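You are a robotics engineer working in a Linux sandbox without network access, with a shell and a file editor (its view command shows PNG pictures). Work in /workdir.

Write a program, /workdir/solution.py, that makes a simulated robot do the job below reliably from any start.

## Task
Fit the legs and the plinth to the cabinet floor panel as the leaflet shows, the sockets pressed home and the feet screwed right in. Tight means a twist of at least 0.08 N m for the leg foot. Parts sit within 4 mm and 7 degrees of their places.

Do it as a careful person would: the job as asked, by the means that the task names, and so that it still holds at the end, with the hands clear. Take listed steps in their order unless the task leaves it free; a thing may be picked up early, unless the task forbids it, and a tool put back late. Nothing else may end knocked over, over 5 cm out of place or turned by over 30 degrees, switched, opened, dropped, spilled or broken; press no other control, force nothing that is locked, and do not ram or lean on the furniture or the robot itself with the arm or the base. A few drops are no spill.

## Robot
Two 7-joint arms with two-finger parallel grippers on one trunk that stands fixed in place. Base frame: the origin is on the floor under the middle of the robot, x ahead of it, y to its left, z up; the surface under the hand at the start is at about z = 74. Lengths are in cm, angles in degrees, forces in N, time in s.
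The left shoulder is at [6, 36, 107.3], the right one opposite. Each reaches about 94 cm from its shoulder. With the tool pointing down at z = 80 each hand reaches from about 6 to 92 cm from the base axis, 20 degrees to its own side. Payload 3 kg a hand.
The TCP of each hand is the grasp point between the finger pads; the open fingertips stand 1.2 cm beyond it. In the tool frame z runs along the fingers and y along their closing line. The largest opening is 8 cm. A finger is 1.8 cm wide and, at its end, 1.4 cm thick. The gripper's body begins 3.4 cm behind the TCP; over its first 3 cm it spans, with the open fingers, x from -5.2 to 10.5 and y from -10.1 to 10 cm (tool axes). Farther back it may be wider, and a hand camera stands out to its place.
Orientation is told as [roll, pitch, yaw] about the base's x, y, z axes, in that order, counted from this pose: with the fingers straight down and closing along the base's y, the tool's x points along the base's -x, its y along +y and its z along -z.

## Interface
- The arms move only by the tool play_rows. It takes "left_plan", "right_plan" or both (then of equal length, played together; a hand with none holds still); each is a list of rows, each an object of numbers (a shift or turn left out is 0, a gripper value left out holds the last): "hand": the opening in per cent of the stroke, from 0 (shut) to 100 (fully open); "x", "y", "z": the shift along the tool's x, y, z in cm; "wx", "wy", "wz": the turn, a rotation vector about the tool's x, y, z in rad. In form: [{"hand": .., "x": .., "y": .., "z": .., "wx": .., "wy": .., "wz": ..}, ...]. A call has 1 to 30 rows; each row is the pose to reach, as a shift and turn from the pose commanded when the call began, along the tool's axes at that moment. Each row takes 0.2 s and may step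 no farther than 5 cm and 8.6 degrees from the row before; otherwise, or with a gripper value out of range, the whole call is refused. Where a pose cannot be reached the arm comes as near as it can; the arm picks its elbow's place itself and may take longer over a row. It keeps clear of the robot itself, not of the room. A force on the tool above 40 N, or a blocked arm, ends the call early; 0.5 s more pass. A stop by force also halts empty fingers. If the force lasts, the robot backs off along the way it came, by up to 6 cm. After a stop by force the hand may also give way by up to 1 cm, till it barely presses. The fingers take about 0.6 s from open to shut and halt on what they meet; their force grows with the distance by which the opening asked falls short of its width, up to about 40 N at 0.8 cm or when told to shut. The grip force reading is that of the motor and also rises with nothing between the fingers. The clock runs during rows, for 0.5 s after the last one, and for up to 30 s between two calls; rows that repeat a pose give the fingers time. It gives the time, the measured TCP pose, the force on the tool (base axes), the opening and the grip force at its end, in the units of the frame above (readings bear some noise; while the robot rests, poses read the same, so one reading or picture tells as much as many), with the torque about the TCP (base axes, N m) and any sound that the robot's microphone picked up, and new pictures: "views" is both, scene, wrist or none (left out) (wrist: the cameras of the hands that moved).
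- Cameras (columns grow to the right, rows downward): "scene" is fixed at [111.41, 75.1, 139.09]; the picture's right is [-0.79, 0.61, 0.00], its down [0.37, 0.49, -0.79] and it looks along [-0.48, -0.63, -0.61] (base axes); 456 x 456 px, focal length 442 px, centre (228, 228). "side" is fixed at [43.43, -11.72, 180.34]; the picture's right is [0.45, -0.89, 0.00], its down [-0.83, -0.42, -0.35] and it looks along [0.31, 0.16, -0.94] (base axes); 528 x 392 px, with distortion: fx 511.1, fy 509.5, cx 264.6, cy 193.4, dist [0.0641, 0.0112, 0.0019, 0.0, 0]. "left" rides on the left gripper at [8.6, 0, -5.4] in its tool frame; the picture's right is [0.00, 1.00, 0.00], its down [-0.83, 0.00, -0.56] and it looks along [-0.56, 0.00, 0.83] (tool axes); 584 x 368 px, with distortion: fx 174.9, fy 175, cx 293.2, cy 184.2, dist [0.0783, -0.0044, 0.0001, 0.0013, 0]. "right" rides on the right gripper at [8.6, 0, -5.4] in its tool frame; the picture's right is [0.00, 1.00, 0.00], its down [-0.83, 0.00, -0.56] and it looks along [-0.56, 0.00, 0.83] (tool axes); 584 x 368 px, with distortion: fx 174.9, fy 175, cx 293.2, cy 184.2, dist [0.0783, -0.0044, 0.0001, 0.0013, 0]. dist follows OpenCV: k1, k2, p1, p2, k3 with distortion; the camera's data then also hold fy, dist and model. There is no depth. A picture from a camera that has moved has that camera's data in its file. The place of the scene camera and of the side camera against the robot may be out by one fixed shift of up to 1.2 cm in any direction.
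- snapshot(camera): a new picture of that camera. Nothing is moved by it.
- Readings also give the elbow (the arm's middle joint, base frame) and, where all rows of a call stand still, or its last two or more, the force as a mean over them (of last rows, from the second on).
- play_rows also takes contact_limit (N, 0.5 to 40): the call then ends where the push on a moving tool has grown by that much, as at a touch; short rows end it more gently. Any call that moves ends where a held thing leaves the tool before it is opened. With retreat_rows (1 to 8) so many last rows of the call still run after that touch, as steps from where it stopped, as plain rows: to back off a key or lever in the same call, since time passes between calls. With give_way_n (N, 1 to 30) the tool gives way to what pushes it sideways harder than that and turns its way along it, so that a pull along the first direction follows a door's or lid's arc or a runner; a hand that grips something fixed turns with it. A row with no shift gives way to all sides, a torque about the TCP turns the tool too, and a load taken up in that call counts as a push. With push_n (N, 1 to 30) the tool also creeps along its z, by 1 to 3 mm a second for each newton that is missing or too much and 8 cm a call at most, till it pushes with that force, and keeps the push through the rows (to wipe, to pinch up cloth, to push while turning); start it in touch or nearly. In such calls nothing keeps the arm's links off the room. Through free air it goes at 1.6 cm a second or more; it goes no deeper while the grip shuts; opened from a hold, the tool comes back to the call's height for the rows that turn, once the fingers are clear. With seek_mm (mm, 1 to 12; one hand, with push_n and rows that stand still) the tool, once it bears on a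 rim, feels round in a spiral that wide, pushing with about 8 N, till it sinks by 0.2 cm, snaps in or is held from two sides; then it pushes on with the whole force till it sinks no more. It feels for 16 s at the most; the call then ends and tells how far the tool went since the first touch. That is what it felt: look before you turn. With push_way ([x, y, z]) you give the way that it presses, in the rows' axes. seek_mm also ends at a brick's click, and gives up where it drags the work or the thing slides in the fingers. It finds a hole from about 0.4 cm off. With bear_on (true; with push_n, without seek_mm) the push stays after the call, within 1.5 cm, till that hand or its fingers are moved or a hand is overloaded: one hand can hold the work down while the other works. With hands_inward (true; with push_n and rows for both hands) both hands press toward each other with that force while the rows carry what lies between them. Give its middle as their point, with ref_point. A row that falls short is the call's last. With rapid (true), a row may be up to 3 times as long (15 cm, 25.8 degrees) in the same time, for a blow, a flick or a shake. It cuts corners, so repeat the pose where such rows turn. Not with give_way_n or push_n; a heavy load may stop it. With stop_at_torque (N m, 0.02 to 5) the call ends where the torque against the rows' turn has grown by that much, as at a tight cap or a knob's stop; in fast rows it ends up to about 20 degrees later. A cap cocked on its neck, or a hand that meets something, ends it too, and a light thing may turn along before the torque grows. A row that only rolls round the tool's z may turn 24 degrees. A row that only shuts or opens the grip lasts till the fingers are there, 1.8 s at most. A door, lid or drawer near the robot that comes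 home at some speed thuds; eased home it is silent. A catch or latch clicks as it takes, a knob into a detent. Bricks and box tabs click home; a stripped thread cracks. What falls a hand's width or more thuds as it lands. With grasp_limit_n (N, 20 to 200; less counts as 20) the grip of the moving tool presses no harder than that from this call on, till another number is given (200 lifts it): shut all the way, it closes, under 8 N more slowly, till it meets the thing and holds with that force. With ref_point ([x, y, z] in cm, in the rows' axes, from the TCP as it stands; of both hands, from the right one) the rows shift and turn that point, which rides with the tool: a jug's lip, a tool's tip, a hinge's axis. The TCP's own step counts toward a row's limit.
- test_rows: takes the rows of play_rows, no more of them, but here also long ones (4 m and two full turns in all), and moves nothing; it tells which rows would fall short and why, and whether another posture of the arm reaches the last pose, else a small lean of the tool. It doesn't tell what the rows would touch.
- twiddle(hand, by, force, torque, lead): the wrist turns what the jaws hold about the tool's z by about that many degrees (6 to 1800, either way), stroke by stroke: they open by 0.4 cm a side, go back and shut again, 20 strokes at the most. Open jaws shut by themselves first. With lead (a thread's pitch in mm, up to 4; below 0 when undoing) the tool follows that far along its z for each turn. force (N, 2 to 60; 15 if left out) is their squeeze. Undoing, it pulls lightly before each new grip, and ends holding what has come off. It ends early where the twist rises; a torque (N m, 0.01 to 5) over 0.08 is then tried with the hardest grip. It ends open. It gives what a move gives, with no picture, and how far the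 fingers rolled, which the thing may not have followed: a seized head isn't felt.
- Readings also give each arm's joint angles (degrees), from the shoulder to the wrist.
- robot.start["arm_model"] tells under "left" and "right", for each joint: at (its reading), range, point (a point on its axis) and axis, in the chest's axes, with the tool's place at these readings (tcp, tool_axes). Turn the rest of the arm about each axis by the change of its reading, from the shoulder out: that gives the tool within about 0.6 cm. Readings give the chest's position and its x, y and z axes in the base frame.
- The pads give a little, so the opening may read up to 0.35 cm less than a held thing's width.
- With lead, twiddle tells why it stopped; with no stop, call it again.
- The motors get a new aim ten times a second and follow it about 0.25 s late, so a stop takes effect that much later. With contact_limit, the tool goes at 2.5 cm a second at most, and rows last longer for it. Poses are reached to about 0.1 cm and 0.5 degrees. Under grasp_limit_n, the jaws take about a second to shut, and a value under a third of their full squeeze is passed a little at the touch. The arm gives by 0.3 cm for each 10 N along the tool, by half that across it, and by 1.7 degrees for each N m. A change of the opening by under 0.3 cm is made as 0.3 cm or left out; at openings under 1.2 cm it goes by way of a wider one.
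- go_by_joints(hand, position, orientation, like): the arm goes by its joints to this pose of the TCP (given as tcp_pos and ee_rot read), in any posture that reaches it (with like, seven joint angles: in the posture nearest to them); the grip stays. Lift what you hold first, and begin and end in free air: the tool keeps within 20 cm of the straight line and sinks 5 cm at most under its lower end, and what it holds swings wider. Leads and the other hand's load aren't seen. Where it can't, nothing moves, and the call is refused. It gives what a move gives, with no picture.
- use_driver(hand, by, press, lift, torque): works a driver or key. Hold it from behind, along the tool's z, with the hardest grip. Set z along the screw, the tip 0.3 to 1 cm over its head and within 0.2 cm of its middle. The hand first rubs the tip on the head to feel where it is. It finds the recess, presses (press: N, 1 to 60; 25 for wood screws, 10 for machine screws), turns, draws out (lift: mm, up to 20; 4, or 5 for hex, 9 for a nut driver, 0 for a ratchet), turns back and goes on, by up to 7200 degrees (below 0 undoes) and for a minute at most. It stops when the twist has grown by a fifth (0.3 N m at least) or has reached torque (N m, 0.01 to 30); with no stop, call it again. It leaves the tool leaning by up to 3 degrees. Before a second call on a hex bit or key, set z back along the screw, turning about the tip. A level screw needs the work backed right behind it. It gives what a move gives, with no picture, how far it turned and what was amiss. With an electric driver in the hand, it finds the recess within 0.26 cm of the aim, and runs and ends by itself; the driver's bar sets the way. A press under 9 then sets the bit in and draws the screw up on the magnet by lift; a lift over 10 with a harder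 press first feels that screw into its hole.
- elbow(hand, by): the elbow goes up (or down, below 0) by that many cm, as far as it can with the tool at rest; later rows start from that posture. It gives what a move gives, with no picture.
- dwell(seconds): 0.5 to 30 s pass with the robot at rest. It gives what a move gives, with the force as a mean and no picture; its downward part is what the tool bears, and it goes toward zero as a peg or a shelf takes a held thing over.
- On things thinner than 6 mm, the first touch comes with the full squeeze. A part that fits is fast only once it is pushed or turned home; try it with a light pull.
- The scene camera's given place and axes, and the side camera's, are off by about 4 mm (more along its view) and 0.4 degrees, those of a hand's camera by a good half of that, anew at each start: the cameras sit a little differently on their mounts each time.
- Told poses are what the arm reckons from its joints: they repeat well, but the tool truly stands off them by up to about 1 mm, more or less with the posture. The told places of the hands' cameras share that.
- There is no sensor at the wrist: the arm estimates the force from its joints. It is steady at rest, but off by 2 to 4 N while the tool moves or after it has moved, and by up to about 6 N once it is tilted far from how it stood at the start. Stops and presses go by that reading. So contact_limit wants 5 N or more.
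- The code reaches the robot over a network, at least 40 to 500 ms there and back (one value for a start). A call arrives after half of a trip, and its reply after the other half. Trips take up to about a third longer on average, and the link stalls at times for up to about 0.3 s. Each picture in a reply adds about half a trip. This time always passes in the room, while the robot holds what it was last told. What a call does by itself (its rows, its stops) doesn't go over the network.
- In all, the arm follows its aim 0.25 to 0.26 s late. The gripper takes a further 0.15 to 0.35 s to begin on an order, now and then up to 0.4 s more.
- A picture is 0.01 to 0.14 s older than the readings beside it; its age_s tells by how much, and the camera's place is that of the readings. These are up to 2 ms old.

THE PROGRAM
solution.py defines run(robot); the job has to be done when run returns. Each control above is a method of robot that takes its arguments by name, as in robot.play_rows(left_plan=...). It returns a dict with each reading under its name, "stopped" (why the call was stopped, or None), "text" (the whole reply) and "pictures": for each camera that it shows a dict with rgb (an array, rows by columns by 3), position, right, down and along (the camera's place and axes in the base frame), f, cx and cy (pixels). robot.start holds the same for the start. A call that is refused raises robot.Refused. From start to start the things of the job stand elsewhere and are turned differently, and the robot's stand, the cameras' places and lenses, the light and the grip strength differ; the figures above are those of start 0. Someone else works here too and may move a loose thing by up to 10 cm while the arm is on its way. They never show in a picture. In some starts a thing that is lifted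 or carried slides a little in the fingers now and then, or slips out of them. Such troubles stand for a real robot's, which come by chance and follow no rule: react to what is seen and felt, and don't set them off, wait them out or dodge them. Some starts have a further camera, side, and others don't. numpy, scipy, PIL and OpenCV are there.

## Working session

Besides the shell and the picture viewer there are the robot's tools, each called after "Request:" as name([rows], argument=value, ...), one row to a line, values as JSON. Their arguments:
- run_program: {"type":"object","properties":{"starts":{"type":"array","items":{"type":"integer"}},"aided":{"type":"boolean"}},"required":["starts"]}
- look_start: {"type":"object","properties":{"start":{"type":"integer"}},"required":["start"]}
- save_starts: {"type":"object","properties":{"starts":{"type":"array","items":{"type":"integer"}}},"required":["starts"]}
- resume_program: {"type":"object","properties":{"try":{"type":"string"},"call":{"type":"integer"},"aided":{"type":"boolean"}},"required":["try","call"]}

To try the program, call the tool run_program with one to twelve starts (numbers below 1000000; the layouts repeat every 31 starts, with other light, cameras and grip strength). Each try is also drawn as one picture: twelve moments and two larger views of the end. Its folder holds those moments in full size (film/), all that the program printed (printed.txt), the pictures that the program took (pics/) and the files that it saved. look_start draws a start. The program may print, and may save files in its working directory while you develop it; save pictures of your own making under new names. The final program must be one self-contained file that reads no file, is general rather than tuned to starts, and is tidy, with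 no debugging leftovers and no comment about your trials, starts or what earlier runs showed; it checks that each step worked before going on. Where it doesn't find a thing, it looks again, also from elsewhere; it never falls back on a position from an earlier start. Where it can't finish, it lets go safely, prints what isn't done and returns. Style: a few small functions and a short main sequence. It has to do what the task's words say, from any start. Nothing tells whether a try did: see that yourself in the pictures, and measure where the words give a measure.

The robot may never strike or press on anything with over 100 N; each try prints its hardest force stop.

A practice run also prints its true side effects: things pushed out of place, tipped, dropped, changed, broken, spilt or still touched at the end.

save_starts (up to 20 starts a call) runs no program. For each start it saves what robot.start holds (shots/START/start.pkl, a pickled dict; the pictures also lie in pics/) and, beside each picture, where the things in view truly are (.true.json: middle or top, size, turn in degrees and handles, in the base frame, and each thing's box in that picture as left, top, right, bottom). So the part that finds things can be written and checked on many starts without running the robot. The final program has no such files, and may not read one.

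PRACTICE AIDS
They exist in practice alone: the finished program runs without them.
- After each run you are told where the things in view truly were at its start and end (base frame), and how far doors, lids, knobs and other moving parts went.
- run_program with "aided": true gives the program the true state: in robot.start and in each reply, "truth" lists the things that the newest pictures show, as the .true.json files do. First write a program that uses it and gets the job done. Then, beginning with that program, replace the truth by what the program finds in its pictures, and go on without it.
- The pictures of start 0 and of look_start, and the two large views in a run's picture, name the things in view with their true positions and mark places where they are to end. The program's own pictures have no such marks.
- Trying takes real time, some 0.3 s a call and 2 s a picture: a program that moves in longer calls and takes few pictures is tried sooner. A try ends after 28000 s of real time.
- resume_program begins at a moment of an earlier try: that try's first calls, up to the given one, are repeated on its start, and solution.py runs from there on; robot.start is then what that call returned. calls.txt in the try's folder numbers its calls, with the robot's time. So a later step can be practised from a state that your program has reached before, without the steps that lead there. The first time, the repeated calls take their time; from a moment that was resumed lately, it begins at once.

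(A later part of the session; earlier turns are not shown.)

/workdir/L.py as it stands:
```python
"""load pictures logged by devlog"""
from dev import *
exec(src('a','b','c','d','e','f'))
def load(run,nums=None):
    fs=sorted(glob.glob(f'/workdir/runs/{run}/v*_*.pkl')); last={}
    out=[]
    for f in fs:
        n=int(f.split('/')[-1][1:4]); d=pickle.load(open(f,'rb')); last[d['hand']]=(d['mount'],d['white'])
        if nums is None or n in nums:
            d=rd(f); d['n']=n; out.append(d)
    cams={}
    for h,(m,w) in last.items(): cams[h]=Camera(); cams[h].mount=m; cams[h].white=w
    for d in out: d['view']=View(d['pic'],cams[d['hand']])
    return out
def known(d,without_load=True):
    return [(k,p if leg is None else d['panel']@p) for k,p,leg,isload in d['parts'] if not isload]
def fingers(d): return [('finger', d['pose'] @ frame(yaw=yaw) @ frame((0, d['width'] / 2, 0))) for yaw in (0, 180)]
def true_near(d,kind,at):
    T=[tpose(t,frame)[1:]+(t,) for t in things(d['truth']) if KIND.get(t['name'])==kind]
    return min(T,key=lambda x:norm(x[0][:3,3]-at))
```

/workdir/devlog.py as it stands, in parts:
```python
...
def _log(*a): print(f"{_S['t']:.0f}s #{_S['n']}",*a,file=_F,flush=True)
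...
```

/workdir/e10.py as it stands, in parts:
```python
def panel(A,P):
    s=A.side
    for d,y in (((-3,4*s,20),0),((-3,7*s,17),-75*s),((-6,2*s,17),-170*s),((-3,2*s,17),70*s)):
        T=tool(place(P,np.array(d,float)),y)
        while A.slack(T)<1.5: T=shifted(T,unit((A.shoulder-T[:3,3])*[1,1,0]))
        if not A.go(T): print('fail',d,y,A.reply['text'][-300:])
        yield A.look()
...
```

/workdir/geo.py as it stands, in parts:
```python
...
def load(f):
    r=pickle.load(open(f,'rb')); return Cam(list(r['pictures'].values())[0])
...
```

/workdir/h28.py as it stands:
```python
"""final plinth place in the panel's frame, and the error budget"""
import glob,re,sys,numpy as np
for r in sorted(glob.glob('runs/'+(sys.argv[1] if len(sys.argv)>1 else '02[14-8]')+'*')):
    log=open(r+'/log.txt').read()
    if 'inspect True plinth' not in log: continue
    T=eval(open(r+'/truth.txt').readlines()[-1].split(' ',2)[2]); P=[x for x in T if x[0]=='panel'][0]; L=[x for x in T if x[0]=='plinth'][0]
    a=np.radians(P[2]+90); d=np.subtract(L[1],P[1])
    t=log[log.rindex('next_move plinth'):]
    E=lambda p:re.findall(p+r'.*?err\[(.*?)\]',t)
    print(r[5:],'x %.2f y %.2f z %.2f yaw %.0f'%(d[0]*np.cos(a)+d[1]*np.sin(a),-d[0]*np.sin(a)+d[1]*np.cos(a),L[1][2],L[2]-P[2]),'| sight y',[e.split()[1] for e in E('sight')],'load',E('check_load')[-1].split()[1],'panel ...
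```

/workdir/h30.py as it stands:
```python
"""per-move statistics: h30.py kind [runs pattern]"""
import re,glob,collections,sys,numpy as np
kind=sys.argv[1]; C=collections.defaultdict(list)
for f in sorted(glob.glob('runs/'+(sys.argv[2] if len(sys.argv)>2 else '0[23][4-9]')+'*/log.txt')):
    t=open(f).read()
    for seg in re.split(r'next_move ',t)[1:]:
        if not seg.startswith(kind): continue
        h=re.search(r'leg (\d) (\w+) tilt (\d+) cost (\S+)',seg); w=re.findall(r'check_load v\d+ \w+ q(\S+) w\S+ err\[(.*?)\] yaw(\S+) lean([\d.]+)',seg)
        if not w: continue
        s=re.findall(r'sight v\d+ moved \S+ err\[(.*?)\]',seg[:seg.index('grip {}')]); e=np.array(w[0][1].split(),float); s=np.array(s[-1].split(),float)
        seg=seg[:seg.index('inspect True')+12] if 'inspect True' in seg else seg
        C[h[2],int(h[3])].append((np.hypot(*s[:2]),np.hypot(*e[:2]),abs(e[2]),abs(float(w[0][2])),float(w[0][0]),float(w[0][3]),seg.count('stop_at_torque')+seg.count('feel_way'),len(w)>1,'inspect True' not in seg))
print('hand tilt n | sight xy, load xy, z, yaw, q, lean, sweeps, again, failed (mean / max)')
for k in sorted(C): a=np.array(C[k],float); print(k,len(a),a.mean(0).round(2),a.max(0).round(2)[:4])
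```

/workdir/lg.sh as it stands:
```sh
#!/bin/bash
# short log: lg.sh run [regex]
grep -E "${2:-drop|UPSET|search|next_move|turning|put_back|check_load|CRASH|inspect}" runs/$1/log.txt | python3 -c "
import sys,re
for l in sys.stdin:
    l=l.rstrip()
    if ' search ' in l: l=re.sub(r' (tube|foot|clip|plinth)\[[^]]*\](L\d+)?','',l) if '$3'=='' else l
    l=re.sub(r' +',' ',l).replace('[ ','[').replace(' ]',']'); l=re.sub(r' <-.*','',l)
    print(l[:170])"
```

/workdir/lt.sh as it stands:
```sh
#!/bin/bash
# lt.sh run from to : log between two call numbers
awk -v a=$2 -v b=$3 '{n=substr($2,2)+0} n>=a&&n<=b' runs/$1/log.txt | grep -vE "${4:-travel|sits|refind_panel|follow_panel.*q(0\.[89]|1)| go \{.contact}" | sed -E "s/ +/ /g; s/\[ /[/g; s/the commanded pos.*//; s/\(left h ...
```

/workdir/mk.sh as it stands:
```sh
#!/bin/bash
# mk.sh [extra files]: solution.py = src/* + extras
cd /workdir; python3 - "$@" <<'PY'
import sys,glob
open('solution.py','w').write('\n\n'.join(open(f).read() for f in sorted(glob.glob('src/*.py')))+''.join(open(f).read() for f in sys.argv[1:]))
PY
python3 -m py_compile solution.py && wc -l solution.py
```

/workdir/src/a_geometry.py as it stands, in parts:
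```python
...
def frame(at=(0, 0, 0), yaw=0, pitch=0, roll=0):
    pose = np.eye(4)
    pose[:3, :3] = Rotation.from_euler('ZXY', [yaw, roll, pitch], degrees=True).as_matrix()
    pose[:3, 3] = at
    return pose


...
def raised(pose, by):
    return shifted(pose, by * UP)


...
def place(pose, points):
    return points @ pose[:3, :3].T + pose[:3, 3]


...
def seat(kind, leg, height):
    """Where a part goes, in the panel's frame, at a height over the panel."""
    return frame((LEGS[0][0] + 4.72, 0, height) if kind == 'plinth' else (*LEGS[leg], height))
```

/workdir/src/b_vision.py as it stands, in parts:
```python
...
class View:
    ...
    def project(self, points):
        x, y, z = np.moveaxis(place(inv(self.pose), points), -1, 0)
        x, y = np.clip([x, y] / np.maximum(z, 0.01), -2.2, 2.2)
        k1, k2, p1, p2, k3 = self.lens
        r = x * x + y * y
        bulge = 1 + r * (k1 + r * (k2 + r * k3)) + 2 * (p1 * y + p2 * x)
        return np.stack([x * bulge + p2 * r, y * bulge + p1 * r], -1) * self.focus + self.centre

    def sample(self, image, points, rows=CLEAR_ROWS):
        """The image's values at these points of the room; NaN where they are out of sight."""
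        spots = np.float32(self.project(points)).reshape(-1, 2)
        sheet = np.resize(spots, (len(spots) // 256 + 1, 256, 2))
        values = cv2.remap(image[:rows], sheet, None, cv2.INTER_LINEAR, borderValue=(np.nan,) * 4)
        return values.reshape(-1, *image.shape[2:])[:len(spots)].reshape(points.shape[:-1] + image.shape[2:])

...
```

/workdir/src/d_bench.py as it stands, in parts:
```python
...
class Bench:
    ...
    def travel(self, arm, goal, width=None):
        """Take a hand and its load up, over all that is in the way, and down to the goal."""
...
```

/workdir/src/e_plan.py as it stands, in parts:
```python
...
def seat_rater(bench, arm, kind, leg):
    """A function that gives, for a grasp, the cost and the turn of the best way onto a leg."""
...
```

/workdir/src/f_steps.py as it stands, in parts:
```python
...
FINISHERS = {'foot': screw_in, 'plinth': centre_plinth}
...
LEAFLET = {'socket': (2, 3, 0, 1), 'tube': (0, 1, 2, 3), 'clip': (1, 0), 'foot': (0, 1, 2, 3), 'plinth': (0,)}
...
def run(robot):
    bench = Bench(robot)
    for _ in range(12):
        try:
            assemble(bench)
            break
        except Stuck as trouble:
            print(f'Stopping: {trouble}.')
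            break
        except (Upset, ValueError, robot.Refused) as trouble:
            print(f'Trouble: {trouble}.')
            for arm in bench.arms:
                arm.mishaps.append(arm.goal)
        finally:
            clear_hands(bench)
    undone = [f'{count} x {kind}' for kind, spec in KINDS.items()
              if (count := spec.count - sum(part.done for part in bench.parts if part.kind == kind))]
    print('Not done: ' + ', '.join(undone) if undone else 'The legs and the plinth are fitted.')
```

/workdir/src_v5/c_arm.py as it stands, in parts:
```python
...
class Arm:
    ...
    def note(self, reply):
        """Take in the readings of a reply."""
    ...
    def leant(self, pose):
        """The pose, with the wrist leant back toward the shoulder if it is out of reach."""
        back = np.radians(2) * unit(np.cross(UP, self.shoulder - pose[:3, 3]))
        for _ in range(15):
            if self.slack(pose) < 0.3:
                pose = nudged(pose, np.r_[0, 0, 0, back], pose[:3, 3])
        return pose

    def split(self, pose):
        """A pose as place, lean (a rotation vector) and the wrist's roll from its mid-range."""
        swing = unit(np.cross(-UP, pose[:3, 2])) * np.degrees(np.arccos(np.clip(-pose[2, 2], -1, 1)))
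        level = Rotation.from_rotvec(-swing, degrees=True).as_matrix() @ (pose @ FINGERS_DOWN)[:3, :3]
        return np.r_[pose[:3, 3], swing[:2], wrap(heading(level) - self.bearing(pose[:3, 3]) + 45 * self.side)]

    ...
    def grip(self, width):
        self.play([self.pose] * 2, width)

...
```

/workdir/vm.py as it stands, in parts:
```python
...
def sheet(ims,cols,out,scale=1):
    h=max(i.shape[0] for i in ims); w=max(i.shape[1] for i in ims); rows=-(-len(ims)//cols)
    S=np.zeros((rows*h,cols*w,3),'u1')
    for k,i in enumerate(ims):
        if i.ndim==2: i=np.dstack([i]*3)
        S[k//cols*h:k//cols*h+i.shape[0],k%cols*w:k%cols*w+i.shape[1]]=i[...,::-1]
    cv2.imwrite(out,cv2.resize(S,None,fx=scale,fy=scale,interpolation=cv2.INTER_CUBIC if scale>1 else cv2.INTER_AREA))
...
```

```bash
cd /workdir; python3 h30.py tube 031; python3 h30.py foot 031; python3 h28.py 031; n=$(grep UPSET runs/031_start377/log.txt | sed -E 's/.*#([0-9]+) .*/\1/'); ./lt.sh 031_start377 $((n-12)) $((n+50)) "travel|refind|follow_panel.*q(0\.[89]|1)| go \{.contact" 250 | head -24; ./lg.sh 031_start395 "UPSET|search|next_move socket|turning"
```

```text
hand tilt n | sight xy, load xy, z, yaw, q, lean, sweeps, again, failed (mean / max)
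('left', 0) 6 [0.09 0.1  0.06 5.02 0.98 0.18 0.83 0.   0.  ] [ 0.16  0.16  0.11 10.1 ]
('right', 0) 11 [0.07 0.08 0.07 4.74 0.87 1.77 1.18 0.   0.  ] [ 0.15  0.16  0.29 11.1 ]
('right', 12) 13 [0.06 0.07 0.1  4.02 0.89 0.55 0.77 0.   0.  ] [ 0.13  0.13  0.56 10.5 ]
hand tilt n | sight xy, load xy, z, yaw, q, lean, sweeps, again, failed (mean / max)
('left', 0) 4 [0.11 0.09 0.04 0.   0.79 0.2  0.   0.   0.  ] [0.15 0.11 0.12 0.  ]
('left', 14) 3 [0.11 0.09 0.04 0.   0.73 0.1  0.   0.   0.  ] [0.15 0.12 0.06 0.  ]
('right', 0) 11 [0.07 0.09 0.06 0.   0.84 0.29 0.   0.   0.  ] [0.13 0.17 0.16 0.  ]
('right', 14) 4 [0.12 0.1  0.09 0.   0.55 0.25 0.   0.   0.  ] [0.19 0.16 0.15 0.  ]
('right', 28) 2 [0.17 0.08 0.06 0.   0.92 0.25 0.   0.   0.  ] [0.21 0.12 0.12 0.  ]
#371 sink h11.41 off[0.01 0.01]
#373 grip {} [59.55, 23.62, 90.75] F [-0.6, 1.7, 1.1] w 6.62 
#375 sits v85 foot 2 q0.84 err[-0.01 0.01 0.01] yaw0.0 lean0.0/0
#375 inspect True foot 2 tube[59.6 23.5 82. ]y-92t0 foot[59.6 23.6 89. ]y-66t0 socket[59.6 23.5 76.6]y-92t0
#375 next_move foot [70.22 -29.27 74. ] -> leg 3 right tilt 0 cost 0.3
#379 sight v86 moved 0.15 err[-0.04 0.08 0.05] yaw-0.0 lean0.0/0
#381 UPSET a foot is not where it was sight
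#382 grip {} [70.38, -29.38, 83.4] F [-1.1, -0.1, 1.1] w 7.99 
#408 sits v97 foot 2 q0.73 err[0.04 0.04 0. ] yaw-0.0 lean0.0/0
#408 sits v97 foot 0 q0.94 err[0.02 0.08 0. ] yaw-0.0 lean0.0/0
#408 sits v97 foot 1 q0.93 err[0.04 0.09 0. ] yaw-0.0 lean0.0/0
#408 sits v97 tube 3 q0.87 err[0.05 0.05 0. ] yaw-0.2 lean0.0/0
#408 sits v97 socket 3 q0.90 err[0.05 0.05 0.05] yaw-0.2 lean0.0/0
#408 sits v97 tube 0 q0.90 err[0.02 0.08 0. ] yaw-0.2 lean0.0/0
#408 sits v97 socket 2 q0.88 err[0.04 0.13 -0.08] yaw-0.2 lean0.0/0
#408 sits v97 clip 1 q0.61 err[0. 0.06 0. ] yaw-2.2 lean0.0/0
#408 sits v97 tube 1 q0.86 err[0.04 0.09 0. ] yaw-0.2 lean0.0/0
#408 sits v97 tube 2 q0.82 err[0.04 0.14 0. ] yaw-0.2 lean0.0/0
#408 sits v97 socket 0 q0.98 err[0.12 0.08 0.05] yaw-0.2 lean0.0/0
#408 sits v97 socket 1 q0.96 err[0.04 0.09 0.05] yaw-0.2 lean0.0/0
#408 sits v97 clip 0 q0.59 err[-0.02 -0.06 0. ] yaw-1.2 lean0.0/0
#408 askew False
#408 askew False
#417 search v101 missing 0 plinth[74.6 52.6 83.7] foot[73.4 -38.3 75.7]
88s #45 search v17 missing 0 socket[71. 30. 77.1] socket[72.3 38.9 77.1] socket[64.3 40. 77.2] socket[63.1 31.1 77.1]
88s #45 next_move socket [71.02 29.95 76.39] -> leg 2 left tilt 0 cost 0.0
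174s #82 next_move socket [63.1 31.07 76.4] -> leg 3 left tilt 0 cost 0.1
205s #101 next_move socket [72.27 38.86 76.39] -> leg 0 left tilt 0 cost 1.5
242s #122 next_move socket [64.35 39.97 76.4] -> leg 1 left tilt 0 cost 1.4
261s #131 UPSET the left hand did not get there: stopped in row 5 (left hand): the held thing left the tool must_go
367s #173 search v49 missing 0 socket[64.3 40. 77.1]
367s #173 next_move socket [64.33 40.05 76.37] -> leg 1 left tilt 25 cost 4.6
723s #358 UPSET the left hand did not get there: stopped in row 7 (left hand): the held thing left the tool must_go
829s #399 search v101 missing 0/workdir/h28.py:10: SyntaxWarning: invalid escape sequence '\S'
  print(r[5:],'x %.2f y %.2f z %.2f yaw %.0f'%(d[0]*np.cos(a)+d[1]*np.sin(a),-d[0]*np.sin(a)+d[1]*np.cos(a),L[1][2],L[2]-P[2]),'| sight y',[e.split()[1] for e in E('sight')],'load',E('check_load')[-1].split()[1],'panel',E('follow_panel')[-2].split()[1], re.findall(r'sink \S+ off\[(.*?)\]',t)[-1].split()[1], re.findall('leg 0 (\S+ tilt \d)',t)[0])
Traceback (most recent call last):
<unknown>:1: SyntaxWarning: invalid escape sequence '\S'
  File "/workdir/h28.py", line 10, in <module>
    print(r[5:],'x %.2f y %.2f z %.2f yaw %.0f'%(d[0]*np.cos(a)+d[1]*np.sin(a),-d[0]*np.sin(a)+d[1]*np.cos(a),L[1][2],L[2]-P[2]),'| sight y',[e.split()[1] for e in E('sight')],'load',E('check_load')[-1].split()[1],'panel',E('follow_panel')[-2].split()[1], re.findall(r'sink \S+ off\[(.*?)\]',t)[-1].split()[1], re.findall('leg 0 (\S+ tilt \d)',t)[0])
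                                                                                                                                                                                       ~~~~~~~~~~~~~~~^^^^
IndexError: list index out of range
```

```bash
cd /workdir && ./lt.sh 031_start395 345 430 "travel|refind|sits|follow_panel.*q(0\.[89]|1)| go \{.contact" 260 | head -22
```

```text
#345 sink h7.91 off[-0.09 -0.03]
#346 grip {} [75.92, 0.12, 85.18] F [0.1, 2.0, 0.0] w 7.16 
#348 inspect True clip 1 tube[75.2 -0.1 82. ]y-89t0 clip[76. 0. 79.1]y-88t0 socket[75.2 -0.1 76.5]y90t0
#348 next_move clip [80.18 37.78 76.4 ] -> leg 0 left tilt 8 cost 1.6
#351 sight v86 moved 0.04 err[-0.13 0.03 -0. ] yaw0.1 lean0.0/0
#353 sight v87 moved 0.02 err[-0.15 0.04 0. ] yaw-0.3 lean0.0/0
#356 grip {} [81.09, 37.63, 77.96] F [-0.1, 1.9, 0.7] w 5.75 
#358 go {} [77.61, 24.17, 93.74] F [-1.3, 0.7, 0.6] w 0.0 row 7 : the held thing left the {'heard': 'thud'}
#359 grip {} [77.62, 24.22, 93.76] F [-1.5, 0.8, 0.9] w 1.41 
#385 askew False
#399 search v101 missing 0 foot[73.3 -26.5 76.1] foot[65.4 -15.6 76.1] foot[74.4 -16.6 76.1] foot[64.2 -35.1 75.9]L55 plinth[74.8 45.7 83.6] clip[79.1 29.9 77.1]
#399 next_move clip [78.35 30.21 76.42] -> leg 0 left tilt 0 cost 0.7
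#401 sight v102 moved 0.01 err[-0.14 0.03 0.02] yaw-0.4 lean0.1/0
#403 sight v103 moved 0.03 err[-0.11 0.02 0.02] yaw-0.0 lean0.1/0
#406 grip {} [79.13, 29.98, 77.87] F [-1.2, 1.0, -0.7] w 5.75 
#409 check_load v104 clip q0.85 w5.75 err[-0.03 0.05 0.02] yaw1.1 lean0.4/1
#412 sink h10.69 off[0.03 -0.01]
#413 sink h7.67 off[-0.05 -0.04]
#414 grip {} [75.86, 17.0, 84.82] F [-1.2, 1.7, -1.0] w 7.14 
#416 inspect True clip 0 tube[75.1 17.5 82. ]y-90t0 clip[75.9 17.6 79.1]y-90t0 socket[75.1 17.5 76.5]y90t0
#416 next_move foot [65.42 -15.62 74.38] -> leg 0 left tilt 0 cost 0.1
#418 sight v106 moved 0.07 err[-0.11 0.04 0.03] yaw-0.0 lean0.0/0
```

```bash
cd /workdir && cat > xf.py <<'E'


# ---- dev: let one clip and one foot go during the carry
_rng=None; _todo={}; _line_up=line_up
LEAFLET.pop('plinth'); FINISHERS.pop('foot')
def line_up(bench,arm,leg):
    global _rng
    if not _rng:
        _rng=np.random.default_rng(int(abs(bench.panel[0,3])*1000)); _todo.update(clip=int(_rng.integers(1,3)),foot=int(_rng.integers(1,5)))
    kind=arm.load.kind; _todo[kind]=_todo.get(kind,0)-1
    if _todo[kind]==0:
        turn=seat_rater(bench,arm,kind,leg)(inv(arm.held))[1]
        goal=arm.leant(raised(bench.panel@seat(kind,leg,0)@frame(yaw=turn)@inv(arm.held),17))
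        st={'n':0}
        def play(poses,width=None,**o):
            rows=arm.rows(poses,0); st['n']+=1
            if st['n']==1:
                k=int(_rng.integers(len(poses)//4,max(len(poses)-2,len(poses)//4+1))); _log('drop',kind,k,len(poses),poses[k][:3,3])
                for r in rows[arm.name+'_plan'][k:k+4]: r['hand']=min((arm.width+1)/.08,100)
            arm.note(arm.robot.play_rows(**rows)); return True
        arm.play=play; bench.travel(arm,goal); del arm.play; arm.grip(0)
    return _line_up(bench,arm,leg)
_run2=run
def run(robot):
    import io
    with contextlib.redirect_stdout(io.StringIO()) as o: _run2(robot)
    print(o.getvalue().strip().split('\n')[-1])
E
sed -i 's/for _ in range(12):/for _ in range(8):/' src/f_steps.py; ./mk.sh devlog.py xf.py
```

```text
1580 solution.py
```

Request:
run_program(starts=[372,375,378,379,383,392], aided=true)

```text
start 372: the program ran to its end; ended at 1381 s after 593 calls; force stops 0; side effects: none; picture: runs/032_start372/film.png
truly, at the start (base frame, cm): cabinet floor panel middle [69.9, 10.8, 74.9], turned -86.0 degrees; leg tube middle [86.5, -13.9, 80.2], turned -100.0 degrees; leg tube middle [85.4, -19.8, 80.2], turned -100.0 degrees; leg tube middle [84.3, -25.7, 80.2], turned -100.0 degrees; leg tube middle [83.2, -31.6, 80.2], turned -100.0 degrees; plinth clip middle [81.3, 44.1, 77.1], turned -80.0 degrees; plinth clip middle [82.9, 35.3, 77.1], turned -80.0 degrees; plinth middle [72.7, 49.7, 83.6], turned 10.0 degrees; leg socket middle [64.7, 41.1, 77.1], turned -80.0 degrees; leg foot middle [67.5, -14.5, 76.1], turned -100.0 degrees; leg socket middle [66.3, 32.2, 77.1], turned -80.0 degrees; leg foot middle [68.9, -35.0, 75.8], turned -85.0 degrees; leg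 socket middle [72.5, 42.5, 77.1], turned -80.0 degrees; leg foot middle [76.4, -16.1, 76.1], turned -100.0 degrees; leg socket middle [74.2, 33.7, 77.1], turned -80.0 degrees; leg foot middle [65.7, -24.3, 76.1], turned -123.0 degrees
truly, at the end (base frame, cm): cabinet floor panel middle [69.2, 10.7, 74.9], turned -86.0 degrees; leg tube middle [60.0, 1.3, 82.0], turned -84.0 degrees; leg tube middle [58.9, 18.8, 82.0], turned -84.0 degrees; leg tube middle [76.1, 19.9, 82.0], turned -86.0 degrees; leg tube middle [77.2, 2.4, 82.0], turned -87.0 degrees; plinth clip middle [77.7, 26.6, 74.7], turned -97.0 degrees; plinth clip middle [78.1, 2.4, 79.1], turned -87.0 degrees; plinth middle [72.7, 49.7, 83.6], turned 10.0 degrees; leg socket middle [77.2, 2.4, 76.5], turned -86.0 degrees; leg foot middle [67.5, -14.5, 76.1], turned -100.0 degrees; leg socket middle [60.0, 1.2, 76.5], turned -86.0 degrees; leg foot middle [68.9, -35.0, 75.8], turned -85.0 degrees; leg socket middle [76.1, 19.9, 76.5], turned 94.0 degrees; leg foot middle [76.4, -16.1, 76.1], turned -100.0 degrees; leg socket middle [58.9, 18.8, 76.5], turned -86.0 degrees; leg foot middle [65.7, -24.3, 76.1], turned -123.0 degrees
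Not done: 1 x clip, 4 x foot, 1 x plinth

start 375: the program ran to its end; ended at 1059 s after 504 calls; force stops 0; side effects: none; picture: runs/032_start375/film.png
truly, at the start (base frame, cm): cabinet floor panel middle [73.6, 11.0, 74.9], turned -90.0 degrees; leg tube middle [83.0, -11.5, 80.2], turned -90.0 degrees; leg tube middle [83.0, -17.5, 80.2], turned -90.0 degrees; leg tube middle [83.0, -23.5, 80.2], turned -90.0 degrees; leg tube middle [83.0, -29.5, 80.2], turned -90.0 degrees; plinth clip middle [82.1, 39.9, 77.1], turned -94.0 degrees; plinth clip middle [81.5, 30.9, 77.1], turned -94.0 degrees; plinth middle [75.3, 47.5, 83.6], turned -4.0 degrees; leg socket middle [65.3, 41.1, 77.1], turned -94.0 degrees; leg foot middle [64.5, -15.5, 76.1], turned -90.0 degrees; leg socket middle [64.6, 32.2, 77.1], turned -94.0 degrees; leg foot middle [64.5, -25.5, 76.1], turned -90.0 degrees; leg socket middle [73.3, 40.6, 77.1], turned -94.0 degrees; leg foot middle [73.5, -15.5, 76.1], turned -90.0 degrees; leg socket middle [72.6, 31.6, 77.1], turned -94.0 degrees; leg foot middle [75.4, -34.6, 75.8], turned 160.0 degrees
truly, at the end (base frame, cm): cabinet floor panel middle [68.6, 11.4, 74.9], turned -90.0 degrees; leg tube middle [58.8, 20.1, 82.0], turned -30.0 degrees; leg tube middle [76.2, 2.6, 82.0], turned -90.0 degrees; leg tube middle [67.6, 11.8, 77.4], turned -59.0 degrees; leg tube middle [76.0, 20.3, 82.0], turned -89.0 degrees; plinth clip middle [82.1, 39.9, 77.1], turned -94.0 degrees; plinth clip middle [81.5, 30.9, 77.1], turned -94.0 degrees; plinth middle [75.3, 47.5, 83.6], turned -4.0 degrees; leg socket middle [76.0, 20.2, 76.6], turned 90.0 degrees; leg foot middle [64.5, -15.5, 76.1], turned -90.0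 degrees; leg socket middle [58.8, 20.1, 76.5], turned -90.0 degrees; leg foot middle [64.5, -25.5, 76.1], turned -90.0 degrees; leg socket middle [76.2, 2.6, 76.6], turned 90.0 degrees; leg foot middle [73.5, -15.5, 76.1], turned -90.0 degrees; leg socket middle [59.0, 2.5, 76.5], turned -90.0 degrees; leg foot middle [75.4, -34.6, 75.8], turned 160.0 degrees
Not done: 1 x tube, 2 x clip, 4 x foot, 1 x plinth

start 378: the program ran to its end; ended at 1516 s after 609 calls; force stops 0; side effects: none; picture: runs/032_start378/film.png
truly, at the start (base frame, cm): cabinet floor panel middle [74.1, 9.7, 74.9], turned -85.0 degrees; leg tube middle [84.7, -13.8, 80.2], turned -102.0 degrees; leg tube middle [88.4, -32.8, 79.8], turned -127.0 degrees; leg tube middle [82.2, -25.5, 80.2], turned -102.0 degrees; leg tube middle [80.9, -31.4, 80.2], turned -102.0 degrees; plinth clip middle [81.8, 41.0, 77.1], turned -91.0 degrees; plinth clip middle [81.7, 32.0, 77.1], turned -91.0 degrees; plinth middle [74.6, 48.2, 83.6], turned -1.0 degrees; leg socket middle [65.0, 41.3, 77.1], turned -91.0 degrees; leg foot middle [65.7, -13.8, 76.1], turned -102.0 degrees; leg socket middle [64.8, 32.3, 77.1], turned -91.0 degrees; leg foot middle [75.9, -35.0, 75.8], turned 70.0 degrees; leg socket middle [73.0, 41.2, 77.1], turned -91.0 degrees; leg foot middle [74.5, -15.7, 76.1], turned -102.0 degrees; leg socket middle [72.8, 32.2, 77.1], turned -91.0 degrees; leg foot middle [66.3, -33.9, 75.7], turned 137.0 degrees
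truly, at the end (base frame, cm): cabinet floor panel middle [68.2, 9.8, 74.9], turned -83.0 degrees; leg tube middle [61.0, -43.4, 75.6], turned -120.0 degrees; leg tube middle [57.4, 17.3, 82.0], turned -23.0 degrees; leg tube middle [76.8, 2.0, 82.0], turned -82.0 degrees; leg tube middle [74.5, 19.5, 82.0], turned -82.0 degrees; plinth clip middle [81.8, 41.0, 77.1], turned -91.0 degrees; plinth clip middle [81.7, 32.0, 77.1], turned -91.0 degrees; plinth middle [74.6, 48.2, 83.6], turned -1.0 degrees; leg socket middle [76.8, 2.1, 76.6], turned 97.0 degrees; leg foot middle [65.7, -13.8, 76.1], turned -102.0 degrees; leg socket middle [59.7, -0.1, 76.6], turned -83.0 degrees; leg foot middle [75.9, -35.0, 75.8], turned 70.0 degrees; leg socket middle [74.5, 19.5, 76.5], turned 97.0 degrees; leg foot middle [74.5, -15.7, 76.1], turned -102.0 degrees; leg socket middle [57.4, 17.3, 76.6], turned 97.0 degrees; leg foot middle [66.3, -33.9, 75.7], turned 137.0 degrees
Not done: 1 x tube, 2 x clip, 4 x foot, 1 x plinth

start 379: the program ran to its end; ended at 2301 s after 914 calls; force stops 1, the hardest at 40 N; side effects: none; picture: runs/032_start379/film.png
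truly, at the start (base frame, cm): cabinet floor panel middle [72.0, 8.6, 74.9], turned -91.0 degrees; leg tube middle [81.3, -10.2, 80.2], turned -81.0 degrees; leg tube middle [82.2, -16.1, 80.2], turned -81.0 degrees; leg tube middle [83.2, -22.0, 80.2], turned -81.0 degrees; leg tube middle [84.2, -28.0, 80.2], turned -81.0 degrees; plinth clip middle [82.4, 39.8, 77.1], turned -96.0 degrees; plinth clip middle [81.5, 30.8, 77.1], turned -96.0 degrees; plinth middle [75.8, 47.6, 83.6], turned -6.0 degrees; leg socket middle [65.6, 41.5, 77.1], turned -96.0 degrees; leg foot middle [63.6, -17.1, 76.1], turned -81.0 degrees; leg socket middle [64.7, 32.5, 77.1], turned -96.0 degrees; leg foot middle [65.3, -27.0, 76.1], turned -81.0 degrees; leg socket middle [73.6, 40.7, 77.1], turned -96.0 degrees; leg foot middle [72.5, -15.7, 76.1], turned -81.0 degrees; leg socket middle [72.7, 31.7, 77.1], turned -96.0 degrees; leg foot middle [72.9, -35.6, 75.8], turned -2.0 degrees
truly, at the end (base frame, cm): cabinet floor panel middle [67.4, 8.9, 74.9], turned -90.0 degrees; leg tube middle [57.7, 0.1, 82.0], turned -90.0 degrees; leg tube middle [74.9, 0.0, 82.0], turned -150.0 degrees; leg tube middle [57.7, 17.7, 82.0], turned -32.0 degrees; leg tube middle [74.9, 17.6, 82.0], turned -29.0 degrees; plinth clip middle [70.6, 37.1, 77.1], turned -121.0 degrees; plinth clip middle [77.8, 14.8, 76.8], turned -37.0 degrees; plinth middle [75.8, 47.6, 83.6], turned -6.0 degrees; leg socket middle [74.9, 0.1, 76.5], turned 90.0 degrees; leg foot middle [63.6, -17.1, 76.1], turned -81.0 degrees; leg socket middle [57.7, 0.1, 76.5], turned -90.0 degrees; leg foot middle [65.3, -27.0, 76.1], turned -81.0 degrees; leg socket middle [74.9, 17.7, 76.5], turned 90.0 degrees; leg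 foot middle [72.5, -15.7, 76.1], turned -81.0 degrees; leg socket middle [57.7, 17.7, 76.6], turned -90.0 degrees; leg foot middle [72.9, -35.6, 75.8], turned -2.0 degrees
Not done: 2 x clip, 4 x foot, 1 x plinth

start 383: the program ran to its end; ended at 960 s after 503 calls; force stops 0; side effects: none; picture: runs/032_start383/film.png
truly, at the start (base frame, cm): cabinet floor panel middle [73.4, 7.1, 74.9], turned -89.0 degrees; leg tube middle [84.7, -12.8, 80.2], turned -90.0 degrees; leg tube middle [84.7, -18.8, 80.2], turned -90.0 degrees; leg tube middle [84.6, -24.8, 80.2], turned -90.0 degrees; leg tube middle [84.6, -30.8, 80.2], turned -90.0 degrees; plinth clip middle [81.3, 38.8, 77.1], turned -90.0 degrees; plinth clip middle [81.2, 29.8, 77.1], turned -90.0 degrees; plinth middle [73.9, 46.0, 83.6], turned 0.0 degrees; leg socket middle [64.4, 38.9, 77.1], turned -90.0 degrees; leg foot middle [66.2, -16.6, 76.1], turned -90.0 degrees; leg socket middle [64.4, 29.9, 77.1], turned -90.0 degrees; leg foot middle [74.3, -34.6, 75.8], turned 35.0 degrees; leg socket middle [72.4, 38.9, 77.1], turned -90.0 degrees; leg foot middle [75.2, -16.7, 76.1], turned -90.0 degrees; leg socket middle [72.4, 29.9, 77.1], turned -90.0 degrees; leg foot middle [75.1, -26.7, 76.1], turned -90.0 degrees
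truly, at the end (base frame, cm): cabinet floor panel middle [67.7, 7.7, 74.9], turned -87.0 degrees; leg tube middle [58.4, -1.5, 82.0], turned -87.0 degrees; leg tube middle [57.6, 16.1, 82.0], turned -89.0 degrees; leg tube middle [75.6, -0.7, 82.0], turned -87.0 degrees; leg tube middle [74.8, 16.9, 82.0], turned -89.0 degrees; plinth clip middle [90.0, 23.8, 74.7], turned 17.0 degrees; plinth clip middle [76.4, -0.6, 79.1], turned -84.0 degrees; plinth middle [73.9, 46.0, 83.6], turned 0.0 degrees; leg socket middle [74.8, 16.9, 76.5], turned 93.0 degrees; leg foot middle [66.2, -16.6, 76.1], turned -90.0 degrees; leg socket middle [58.4, -1.5, 76.5], turned -87.0 degrees; leg foot middle [74.3, -34.7, 75.8], turned 35.0 degrees; leg socket middle [75.6, -0.7, 76.5], turned 93.0 degrees; leg foot middle [75.2, -16.7, 76.1], turned -90.0 degrees; leg socket middle [57.6, 16.1, 76.5], turned -87.0 degrees; leg foot middle [75.1, -26.7, 76.1], turned -90.0 degrees
Not done: 1 x clip, 4 x foot, 1 x plinth

start 392: the program ran to its end; ended at 3198 s after 1149 calls; force stops 0; side effects: none; picture: runs/032_start392/film.png
truly, at the start (base frame, cm): cabinet floor panel middle [72.5, 10.4, 74.9], turned -84.0 degrees; leg tube middle [83.2, -11.4, 80.2], turned -89.0 degrees; leg tube middle [83.4, -17.4, 80.2], turned -89.0 degrees; leg tube middle [83.5, -23.4, 80.2], turned -89.0 degrees; leg tube middle [83.6, -29.4, 80.2], turned -89.0 degrees; plinth clip middle [81.9, 43.0, 77.1], turned -87.0 degrees; plinth clip middle [82.4, 34.0, 77.1], turned -87.0 degrees; plinth middle [74.2, 49.7, 83.6], turned 3.0 degrees; leg socket middle [65.1, 42.2, 77.1], turned -87.0 degrees; leg foot middle [64.8, -15.8, 76.1], turned -89.0 degrees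; leg socket middle [65.5, 33.2, 77.1], turned -87.0 degrees; leg foot middle [75.2, -34.3, 75.8], turned -155.0 degrees; leg socket middle [73.1, 42.6, 77.1], turned -87.0 degrees; leg foot middle [73.8, -15.6, 76.1], turned -89.0 degrees; leg socket middle [73.5, 33.6, 77.1], turned -87.0 degrees; leg foot middle [74.0, -25.6, 76.1], turned -89.0 degrees
truly, at the end (base frame, cm): cabinet floor panel middle [68.5, 10.2, 74.9], turned -83.0 degrees; leg tube middle [60.1, 0.2, 82.0], turned -81.0 degrees; leg tube middle [57.8, 17.7, 82.0], turned -81.0 degrees; leg tube middle [77.1, 2.5, 82.0], turned -82.0 degrees; leg tube middle [74.9, 19.9, 82.0], turned -83.0 degrees; plinth clip middle [67.9, 10.2, 77.9], turned -28.0 degrees; plinth clip middle [67.6, 10.1, 76.5], turned 151.0 degrees; plinth middle [74.2, 49.7, 83.6], turned 3.0 degrees; leg socket middle [74.9, 19.9, 76.6], turned 97.0 degrees; leg foot middle [64.8, -15.8, 76.1], turned -89.0 degrees; leg socket middle [60.1, 0.2, 76.6], turned -83.0 degrees; leg foot middle [75.2, -34.3, 75.8], turned -155.0 degrees; leg socket middle [77.1, 2.5, 76.5], turned 97.0 degrees; leg foot middle [73.8, -15.6, 76.1], turned -89.0 degrees; leg socket middle [57.8, 17.7, 76.6], turned -83.0 degrees; leg foot middle [74.0, -25.6, 76.1], turned -89.0 degrees
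Not done: 2 x clip, 4 x foot, 1 x plinth
```

```bash
cd /workdir; for s in 375 378; do echo "== $s"; ./lg.sh 032_start$s "drop|UPSET|turning|put_back|CRASH|next_move tube|search" x | sed -E 's/ (socket|foot|clip|plinth)\[[^]]*\](L[0-9]+)?//g' | awk '!s[substr($0,index($0,$3))]++' | head -30 | cut -c1-150; done
```

```text
== 375
83s #45 search v17 missing 0 tube[83.1 -11.5 80.2] tube[83
260s #144 next_move tube [83.11 -23.53 74.38] -> leg 2 right tilt 0 cost 2.1
289s #158 UPSET the right hand did not get there: stopped in row 14 (right hand): the held thing left the tool must_go
379s #197 search v54 missing 0 tube[83.1 -11.5 80.2] tube[83.1 -29.5 80.2] tube[83.1 -17.5 80.2] foot[75
379s #197 turning_move left pick lean 0 grip (0.5, np.float64(4.0)) to [72.43 14.7 77.39] over 90 lean 1
427s #213 UPSET a tube lay badly and had to be turned over fit_parts
518s #252 search v71 missing 0 tube[83.1 -11.5 80.2] tube[83.1 -29.5 80.2] tube[83.1 -17.5 80.2] foot[75
518s #252 next_move tube [83.15 -29.5 74.38] -> leg 3 right tilt 0 cost 2.0
575s #278 next_move tube [59.02 2.6 76.2] -> leg 0 left tilt 0 cost 0.0
610s #298 next_move tube [83.12 -17.51 74.38] -> leg 1 right tilt 12 cost 0.8
653s #324 next_move tube [83.13 -11.49 74.38] -> leg 2 right tilt 12 cost 0.8
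696s #351 turning_move right pick lean 0 grip (0.5, np.float64(4.5)) to [64.34 -36.29 75.6] over 90 lean 6
707s #355 UPSET a tube is not where it was sight
797s #395 search v109 missing 0 clip[8
797s #395 UPSET no tube was found that a hand can bring to its place turning_move
882s #423 search v119 missing 0 clip[8
936s #449 search v129 missing 0 clip[8
993s #475 search v139 missing 0 clip[8
1047s #501 search v149 missing 0 clip[
== 378
87s #45 search v17 missing 0 tube[84.7 -13.8 80.2] plinth[7
135s #58 UPSET the left hand did not get there: stopped in row 5 (left hand): the held thing left the tool must_go
236s #97 search v33 missing 0 tube[84.7 -13.8 80.2] tube[81
236s #97 turning_move left pick lean 10 grip (0.5, np.float64(6.0)) to [74.13 9.94 76.99] over 11 lean 10
291s #110 put_back panel[74.1 9.7 74.9]y-85t0y1t31
291s #110 UPSET a socket lay badly and had to be turned over fit_parts
398s #149 search v49 missing 0 tube[84.7 -13.8 80.2] tube[8
398s #149 turning_move left pick lean 20 grip (0.5, np.float64(6.0)) to [73.73 9.16 78.13] over 83 lean 50
434s #153 UPSET a socket is not where it was sight
541s #192 search v65 missing 0 tube[84.7 -13.8 80.2] tube[8
761s #281 search v89 missing 0 tube[84.7 -13.8 80.2] tube[81. -31.5 80.2] tube[82.
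909s #348 next_move tube [80.96 -31.46 74.37] -> leg 3 right tilt 0 cost 2.1
968s #381 next_move tube [59.73 -0.18 76.21] -> leg 0 left tilt 0 cost 0.0
1004s #402 next_move tube [82.21 -25.59 74.38] -> leg 1 right tilt 12 cost 0.7
1047s #426 next_move tube [84.69 -13.83 74.38] -> leg 2 right tilt 12 cost 0.7
1068s #437 UPSET the right hand did not get there: stopped in row 13 (right hand): the held thing left the tool must_go
1163s #477 search v134 missing 0 tube[8
1163s #477 next_move tube [88.42 -32.87 74.] -> leg 2 right tilt 12 cost 0.7
1230s #499 UPSET no tube was found that a hand can bring to its place turning_move
1326s #538 search v154 missing 0 clip[8
1326s #538 turning_move right pick lean 20 grip (0.5, np.float64(3.5)) to [55.88 -40.64 75.6] over 90 lean 17
1358s #547 UPSET a tube is not where it was sight
1453s #586 search v171 missing 0 clip[8
1453s #586 turning_move right pick lean 20 grip (0.5, np.float64(3.5)) to [55.83 -40.73 75.59] over 90 lean 11
1510s #605 UPSET a tube lay badly and had to be turned over fit_parts
```

```bash
cd /workdir && cat > lr.sh <<'E'
#!/bin/bash
# lr.sh run kind: recovery log
grep -E "drop|UPSET|turning|CRASH|next_move $2|search|above 40|F over" runs/$1/log.txt | python3 -c "
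import sys,re
last=[]
for l in sys.stdin:
    l=l.rstrip(); l=re.sub(r' +',' ',l).replace('[ ','[').replace(' ]',']'); l=re.sub(r' <-.*','',l); l=re.sub(r'^\d+s ','',l)
    if ' search ' in l: l=re.sub(r' (?!$2)(tube|foot|clip|plinth|socket)\[[^]]*\](L\d+)?','',l)
    l=l.replace('np.float64','').replace('did not get there: stopped in','').replace('was found that a hand can bring to its place turning_move','')
    k=re.sub(r'#\d+|v\d+|\.\d','',l)
    if k not in last[-3:]: print(l[:150])
    last.append(k)"
E
chmod +x lr.sh; for s in 372 379 383 392; do echo "== $s"; ./lr.sh 032_start$s clip | head -32; done; ./lr.sh 032_start375 tube | grep search;  ./lr.sh 032_start378 tube | grep search | tail -3
```

```text
== 372
#45 search v17 missing 0 clip[82.8 35.2 77.1] clip[81.2 44.1 77.1]
#189 UPSET a socket did not go into its place put_on
#384 next_move clip [81.97 35.06 76.4] -> leg 1 left tilt 8 cost 3.8
#404 next_move clip [80.34 43.91 76.4] -> leg 0 left tilt 8 cost 1.9
#413 drop clip 6 9 [78.37 27.94 93.64]
#417 UPSET a clip has slipped out of the jaws line_up
#458 search v101 missing 0 clip[77.7 26.6 74.7]
#458 UPSET no clip 
== 379
#45 search v17 missing 0 clip[81.4 30.9 77.1] clip[82.3 39.9 77.1]
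#270 next_move clip [80.59 30.99 76.41] -> leg 1 left tilt 0 cost 0.6
#291 drop clip 0 2 [75.6 0.39 92.57]
#295 UPSET a clip has slipped out of the jaws line_up
#333 search v83 missing 1 clip[82.3 39.9 77.1]
#362 search v95 missing 0 clip[82.3 39.9 77.1] clip[57.6 -49.2 78.2]L44
#362 turning_move left pick lean 0 grip (0.5, (6.0)) to [69.74 37.47 76.4] over 0 lean 0
#380 UPSET a clip lay badly and had to be turned over fit_parts
#433 search v115 missing 1 clip[70.4 37. 77.2]
#462 search v127 missing 0 clip[70.4 37. 77.2] clip[57.8 -48.3 79.2]L45
#462 turning_move left pick lean 0 grip (0.5, (6.0)) to [69.66 37.06 76.4] over 0 lean 0
#475 UPSET the left hand  row 6 (left hand): the held thing left the tool must_go
#530 search v147 missing 1 clip[70.3 37.2 77.2]
#598 search v171 missing 0 clip[70.3 37.2 77.2] clip[52.5 12.8 77.8]L30
#598 turning_move left pick lean 10 grip (0.5, (4.5)) to [65.45 32.88 77.12] over 11 lean 10
#601 UPSET a clip is not where it was sight
#635 search v186 missing 1 clip[70.3 37.2 77.2]
#666 search v198 missing 0 clip[70.3 37.2 77.2] clip[58.2 -47.9 79.7]L46
#666 turning_move left pick lean 20 grip (0.5, (6.0)) to [69.66 37.14 76.4] over 0 lean 20
#684 UPSET a clip lay badly and had to be turned over fit_parts
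#737 search v218 missing 1 clip[70.5 37.1 77.2]
#768 search v230 missing 0 clip[70.5 37.1 77.2] clip[57.3 -48.5 78.9]L46
#768 turning_move left pick lean 0 grip (0.5, (6.0)) to [69.78 37.54 76.4] over 0 lean 0
#786 UPSET a clip lay badly and had to be turned over fit_parts
#838 search v250 missing 0 clip[70.4 37.1 77.2] clip[86.2 48.3 77.6]L21
#838 turning_move left pick lean 0 grip (0.5, (6.0)) to [69.65 37.12 76.4] over 0 lean 0
#896 search v266 missing 0 clip[86.2 48.3 77.6]L21 clip[70.5 37.1 77.2]
#896 turning_move left pick lean 30 grip (0.5, (6.0)) to [69.84 37.65 76.76] over 10 lean 40
== 383
#45 search v17 missing 0 clip[81.1 29.9 77.1] clip[81.1 38.9 77.1]
#267 next_move clip [80.28 29.88 76.41] -> leg 1 left tilt 8 cost 0.8
#287 next_move clip [80.3 38.89 76.4] -> leg 0 left tilt 8 cost 2.0
#296 drop clip 6 9 [77.39 24.26 93.79]
#300 UPSET a clip has slipped out of the jaws line_up
#342 search v86 missing 0 clip[89.8 23.8 74.7]
#342 UPSET no clip 
== 392
#45 search v17 missing 0 clip[82.3 34.2 77.1] clip[81.9 43.2 77.1]
#269 next_move clip [81.49 34.12 76.41] -> leg 1 left tilt 8 cost 0.8
#276 UPSET a clip is not where it was sight
#318 search v81 missing 0 clip[81.9 43.2 77.1] clip[73.6 38.3 77.1]
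#318 turning_move left pick lean 0 grip (0.5, (6.0)) to [68.22 10.83 75.8] over 0 lean 0
#333 UPSET a clip lay badly and had to be turned over fit_parts
#375 search v97 missing 1 clip[81.9 43.2 77.1]
#440 search v121 missing 0 clip[81.9 43.2 77.1] clip[51.9 17.6 76.9]L20
#440 turning_move left pick lean 0 grip (0.5, (6.0)) to [67.5 9.3 76.16] over 10 lean 10
#458 UPSET a clip lay badly and had to be turned over fit_parts
#513 search v141 missing 2
#598 search v173 missing 0 clip[52.2 18.7 77.3]L34 clip[50.5 21.9 75.9]L28
#598 turning_move right pick lean 0 grip (0.5, (6.5)) to [67.72 9.52 76.59] over 22 lean 10
#603 UPSET a clip is not where it was sight
#655 search v192 missing 2
#740 search v224 missing 1 clip[50.2 19.9 75.3]L32
#740 turning_move left pick lean 10 grip (0.5, (4.5)) to [70.55 37.76 76.81] over 12 lean 20
#743 UPSET a clip is not where it was sight
#794 search v243 missing 2
#832 search v259 missing 1 clip[55.7 -50.2 76.7]L48
#866 search v271 missing 0 clip[55.7 -50.2 76.7]L48 clip[50.4 18.1 76.4]L25
#866 turning_move right pick lean 20 grip (0.5, (6.5)) to [68.03 11.03 76.56] over 12 lean 20
#871 UPSET a clip is not where it was sight
#924 search v290 missing 2
#1009 search v322 missing 1 clip[52.8 18.8 77.6]L31
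#1009 turning_move right pick lean 30 grip (0.5, (4.5)) to [68.69 9.58 77.09] over 20 lean 20
#1014 UPSET a clip is not where it was sight
#1068 search v341 missing 2
#1106 search v357 missing 1 clip[91.8 69.3 78.7]L43
#1140 search v369 missing 0 clip[91.8 69.3 78.7]L43 clip[50.4 18. 76.]L29
#1140 turning_move right pick lean 10 grip (0.5, (5.0)) to [68.65 10.03 76.39] over 17 lean 10
#1145 UPSET a clip is not where it was sight
#45 search v17 missing 0 tube[83.1 -11.5 80.2] tube[83.1 -29.5 80.2] tube[83.1 -17.5 80.2] tube[83.1 -23.5 80.2]
#197 search v54 missing 0 tube[83.1 -11.5 80.2] tube[83.1 -29.5 80.2] tube[83.1 -17.5 80.2] tube[69.5 19.1 77.4]L89
#252 search v71 missing 0 tube[83.1 -11.5 80.2] tube[83.1 -29.5 80.2] tube[83.1 -17.5 80.2] tube[64.3 -49.7 79.3]L96
#395 search v109 missing 0 tube[67.6 11.8 77.4]L89
#477 search v134 missing 0 tube[88.4 -32.9 79.8] tube[94.7 69.2 76.4]L91
#538 search v154 missing 0 tube[56.8 13.5 78.]L87
#586 search v171 missing 0 tube[56.8 13.4 77.6]L81
```

```bash
cd /workdir
cat > h44.py <<'E'
from L import *
ims=[]
for run,nums,at in (('032_start392',(88,89,92,95),(67.6,10.1,76.5)),('032_start379',(74,75,77,80),(77.8,14.8,76.8))):
    for d in load(run,nums):
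        v=d['view']; u=v.project(np.array(at)); x,y=int(np.clip(u[0],60,524)),int(np.clip(u[1],45,323))
        ims.append(cv2.resize(d['pic']['rgb'][y-45:y+45,x-60:x+60],None,fx=2.4,fy=2.4,interpolation=cv2.INTER_CUBIC))
        P=place(d['panel'],np.array([(x,y,0) for x in range(-13,14,2) for y in range(-12,13,2)],float)); l=v.sample(v.light,P)
        ring=np.array(at)+np.array([(1.85*np.cos(a),1.85*np.sin(a),.6) for a in np.arange(0,6.2,.8)])
        print(d['n'],np.nanpercentile(l,[20,50,80]),v.sample(v.light,ring))
sheet(ims,4,'o.png',1)
E
python3 h44.py
```

```text
88 [0.88 1.45 1.77] [nan nan nan nan nan nan nan nan]
89 [0.47 1.55 1.79] [0.39 0.26 0.64 1.3  1.44 0.65 0.05 0.01]
92 [0.39 1.29 1.51] [nan nan nan nan nan nan nan nan]
95 [1.78 1.78 1.78] [nan nan nan nan nan nan nan nan]
74 [0.57 1.64 1.91] [nan nan nan nan nan nan nan nan]
75 [0.46 1.77 1.9 ] [1.65 1.36 0.26 0.36 1.06 0.42 0.44 1.69]
77 [0.96 1.62 1.65] [1.57 1.16 1.56 1.12 0.72 0.92 0.76 0.44]
80 [nan nan nan] [nan nan nan nan nan nan nan nan]
numpy/lib/_nanfunctions_impl.py:1406: RuntimeWarning: All-NaN slice encountered
  return _nanquantile_unchecked(
```

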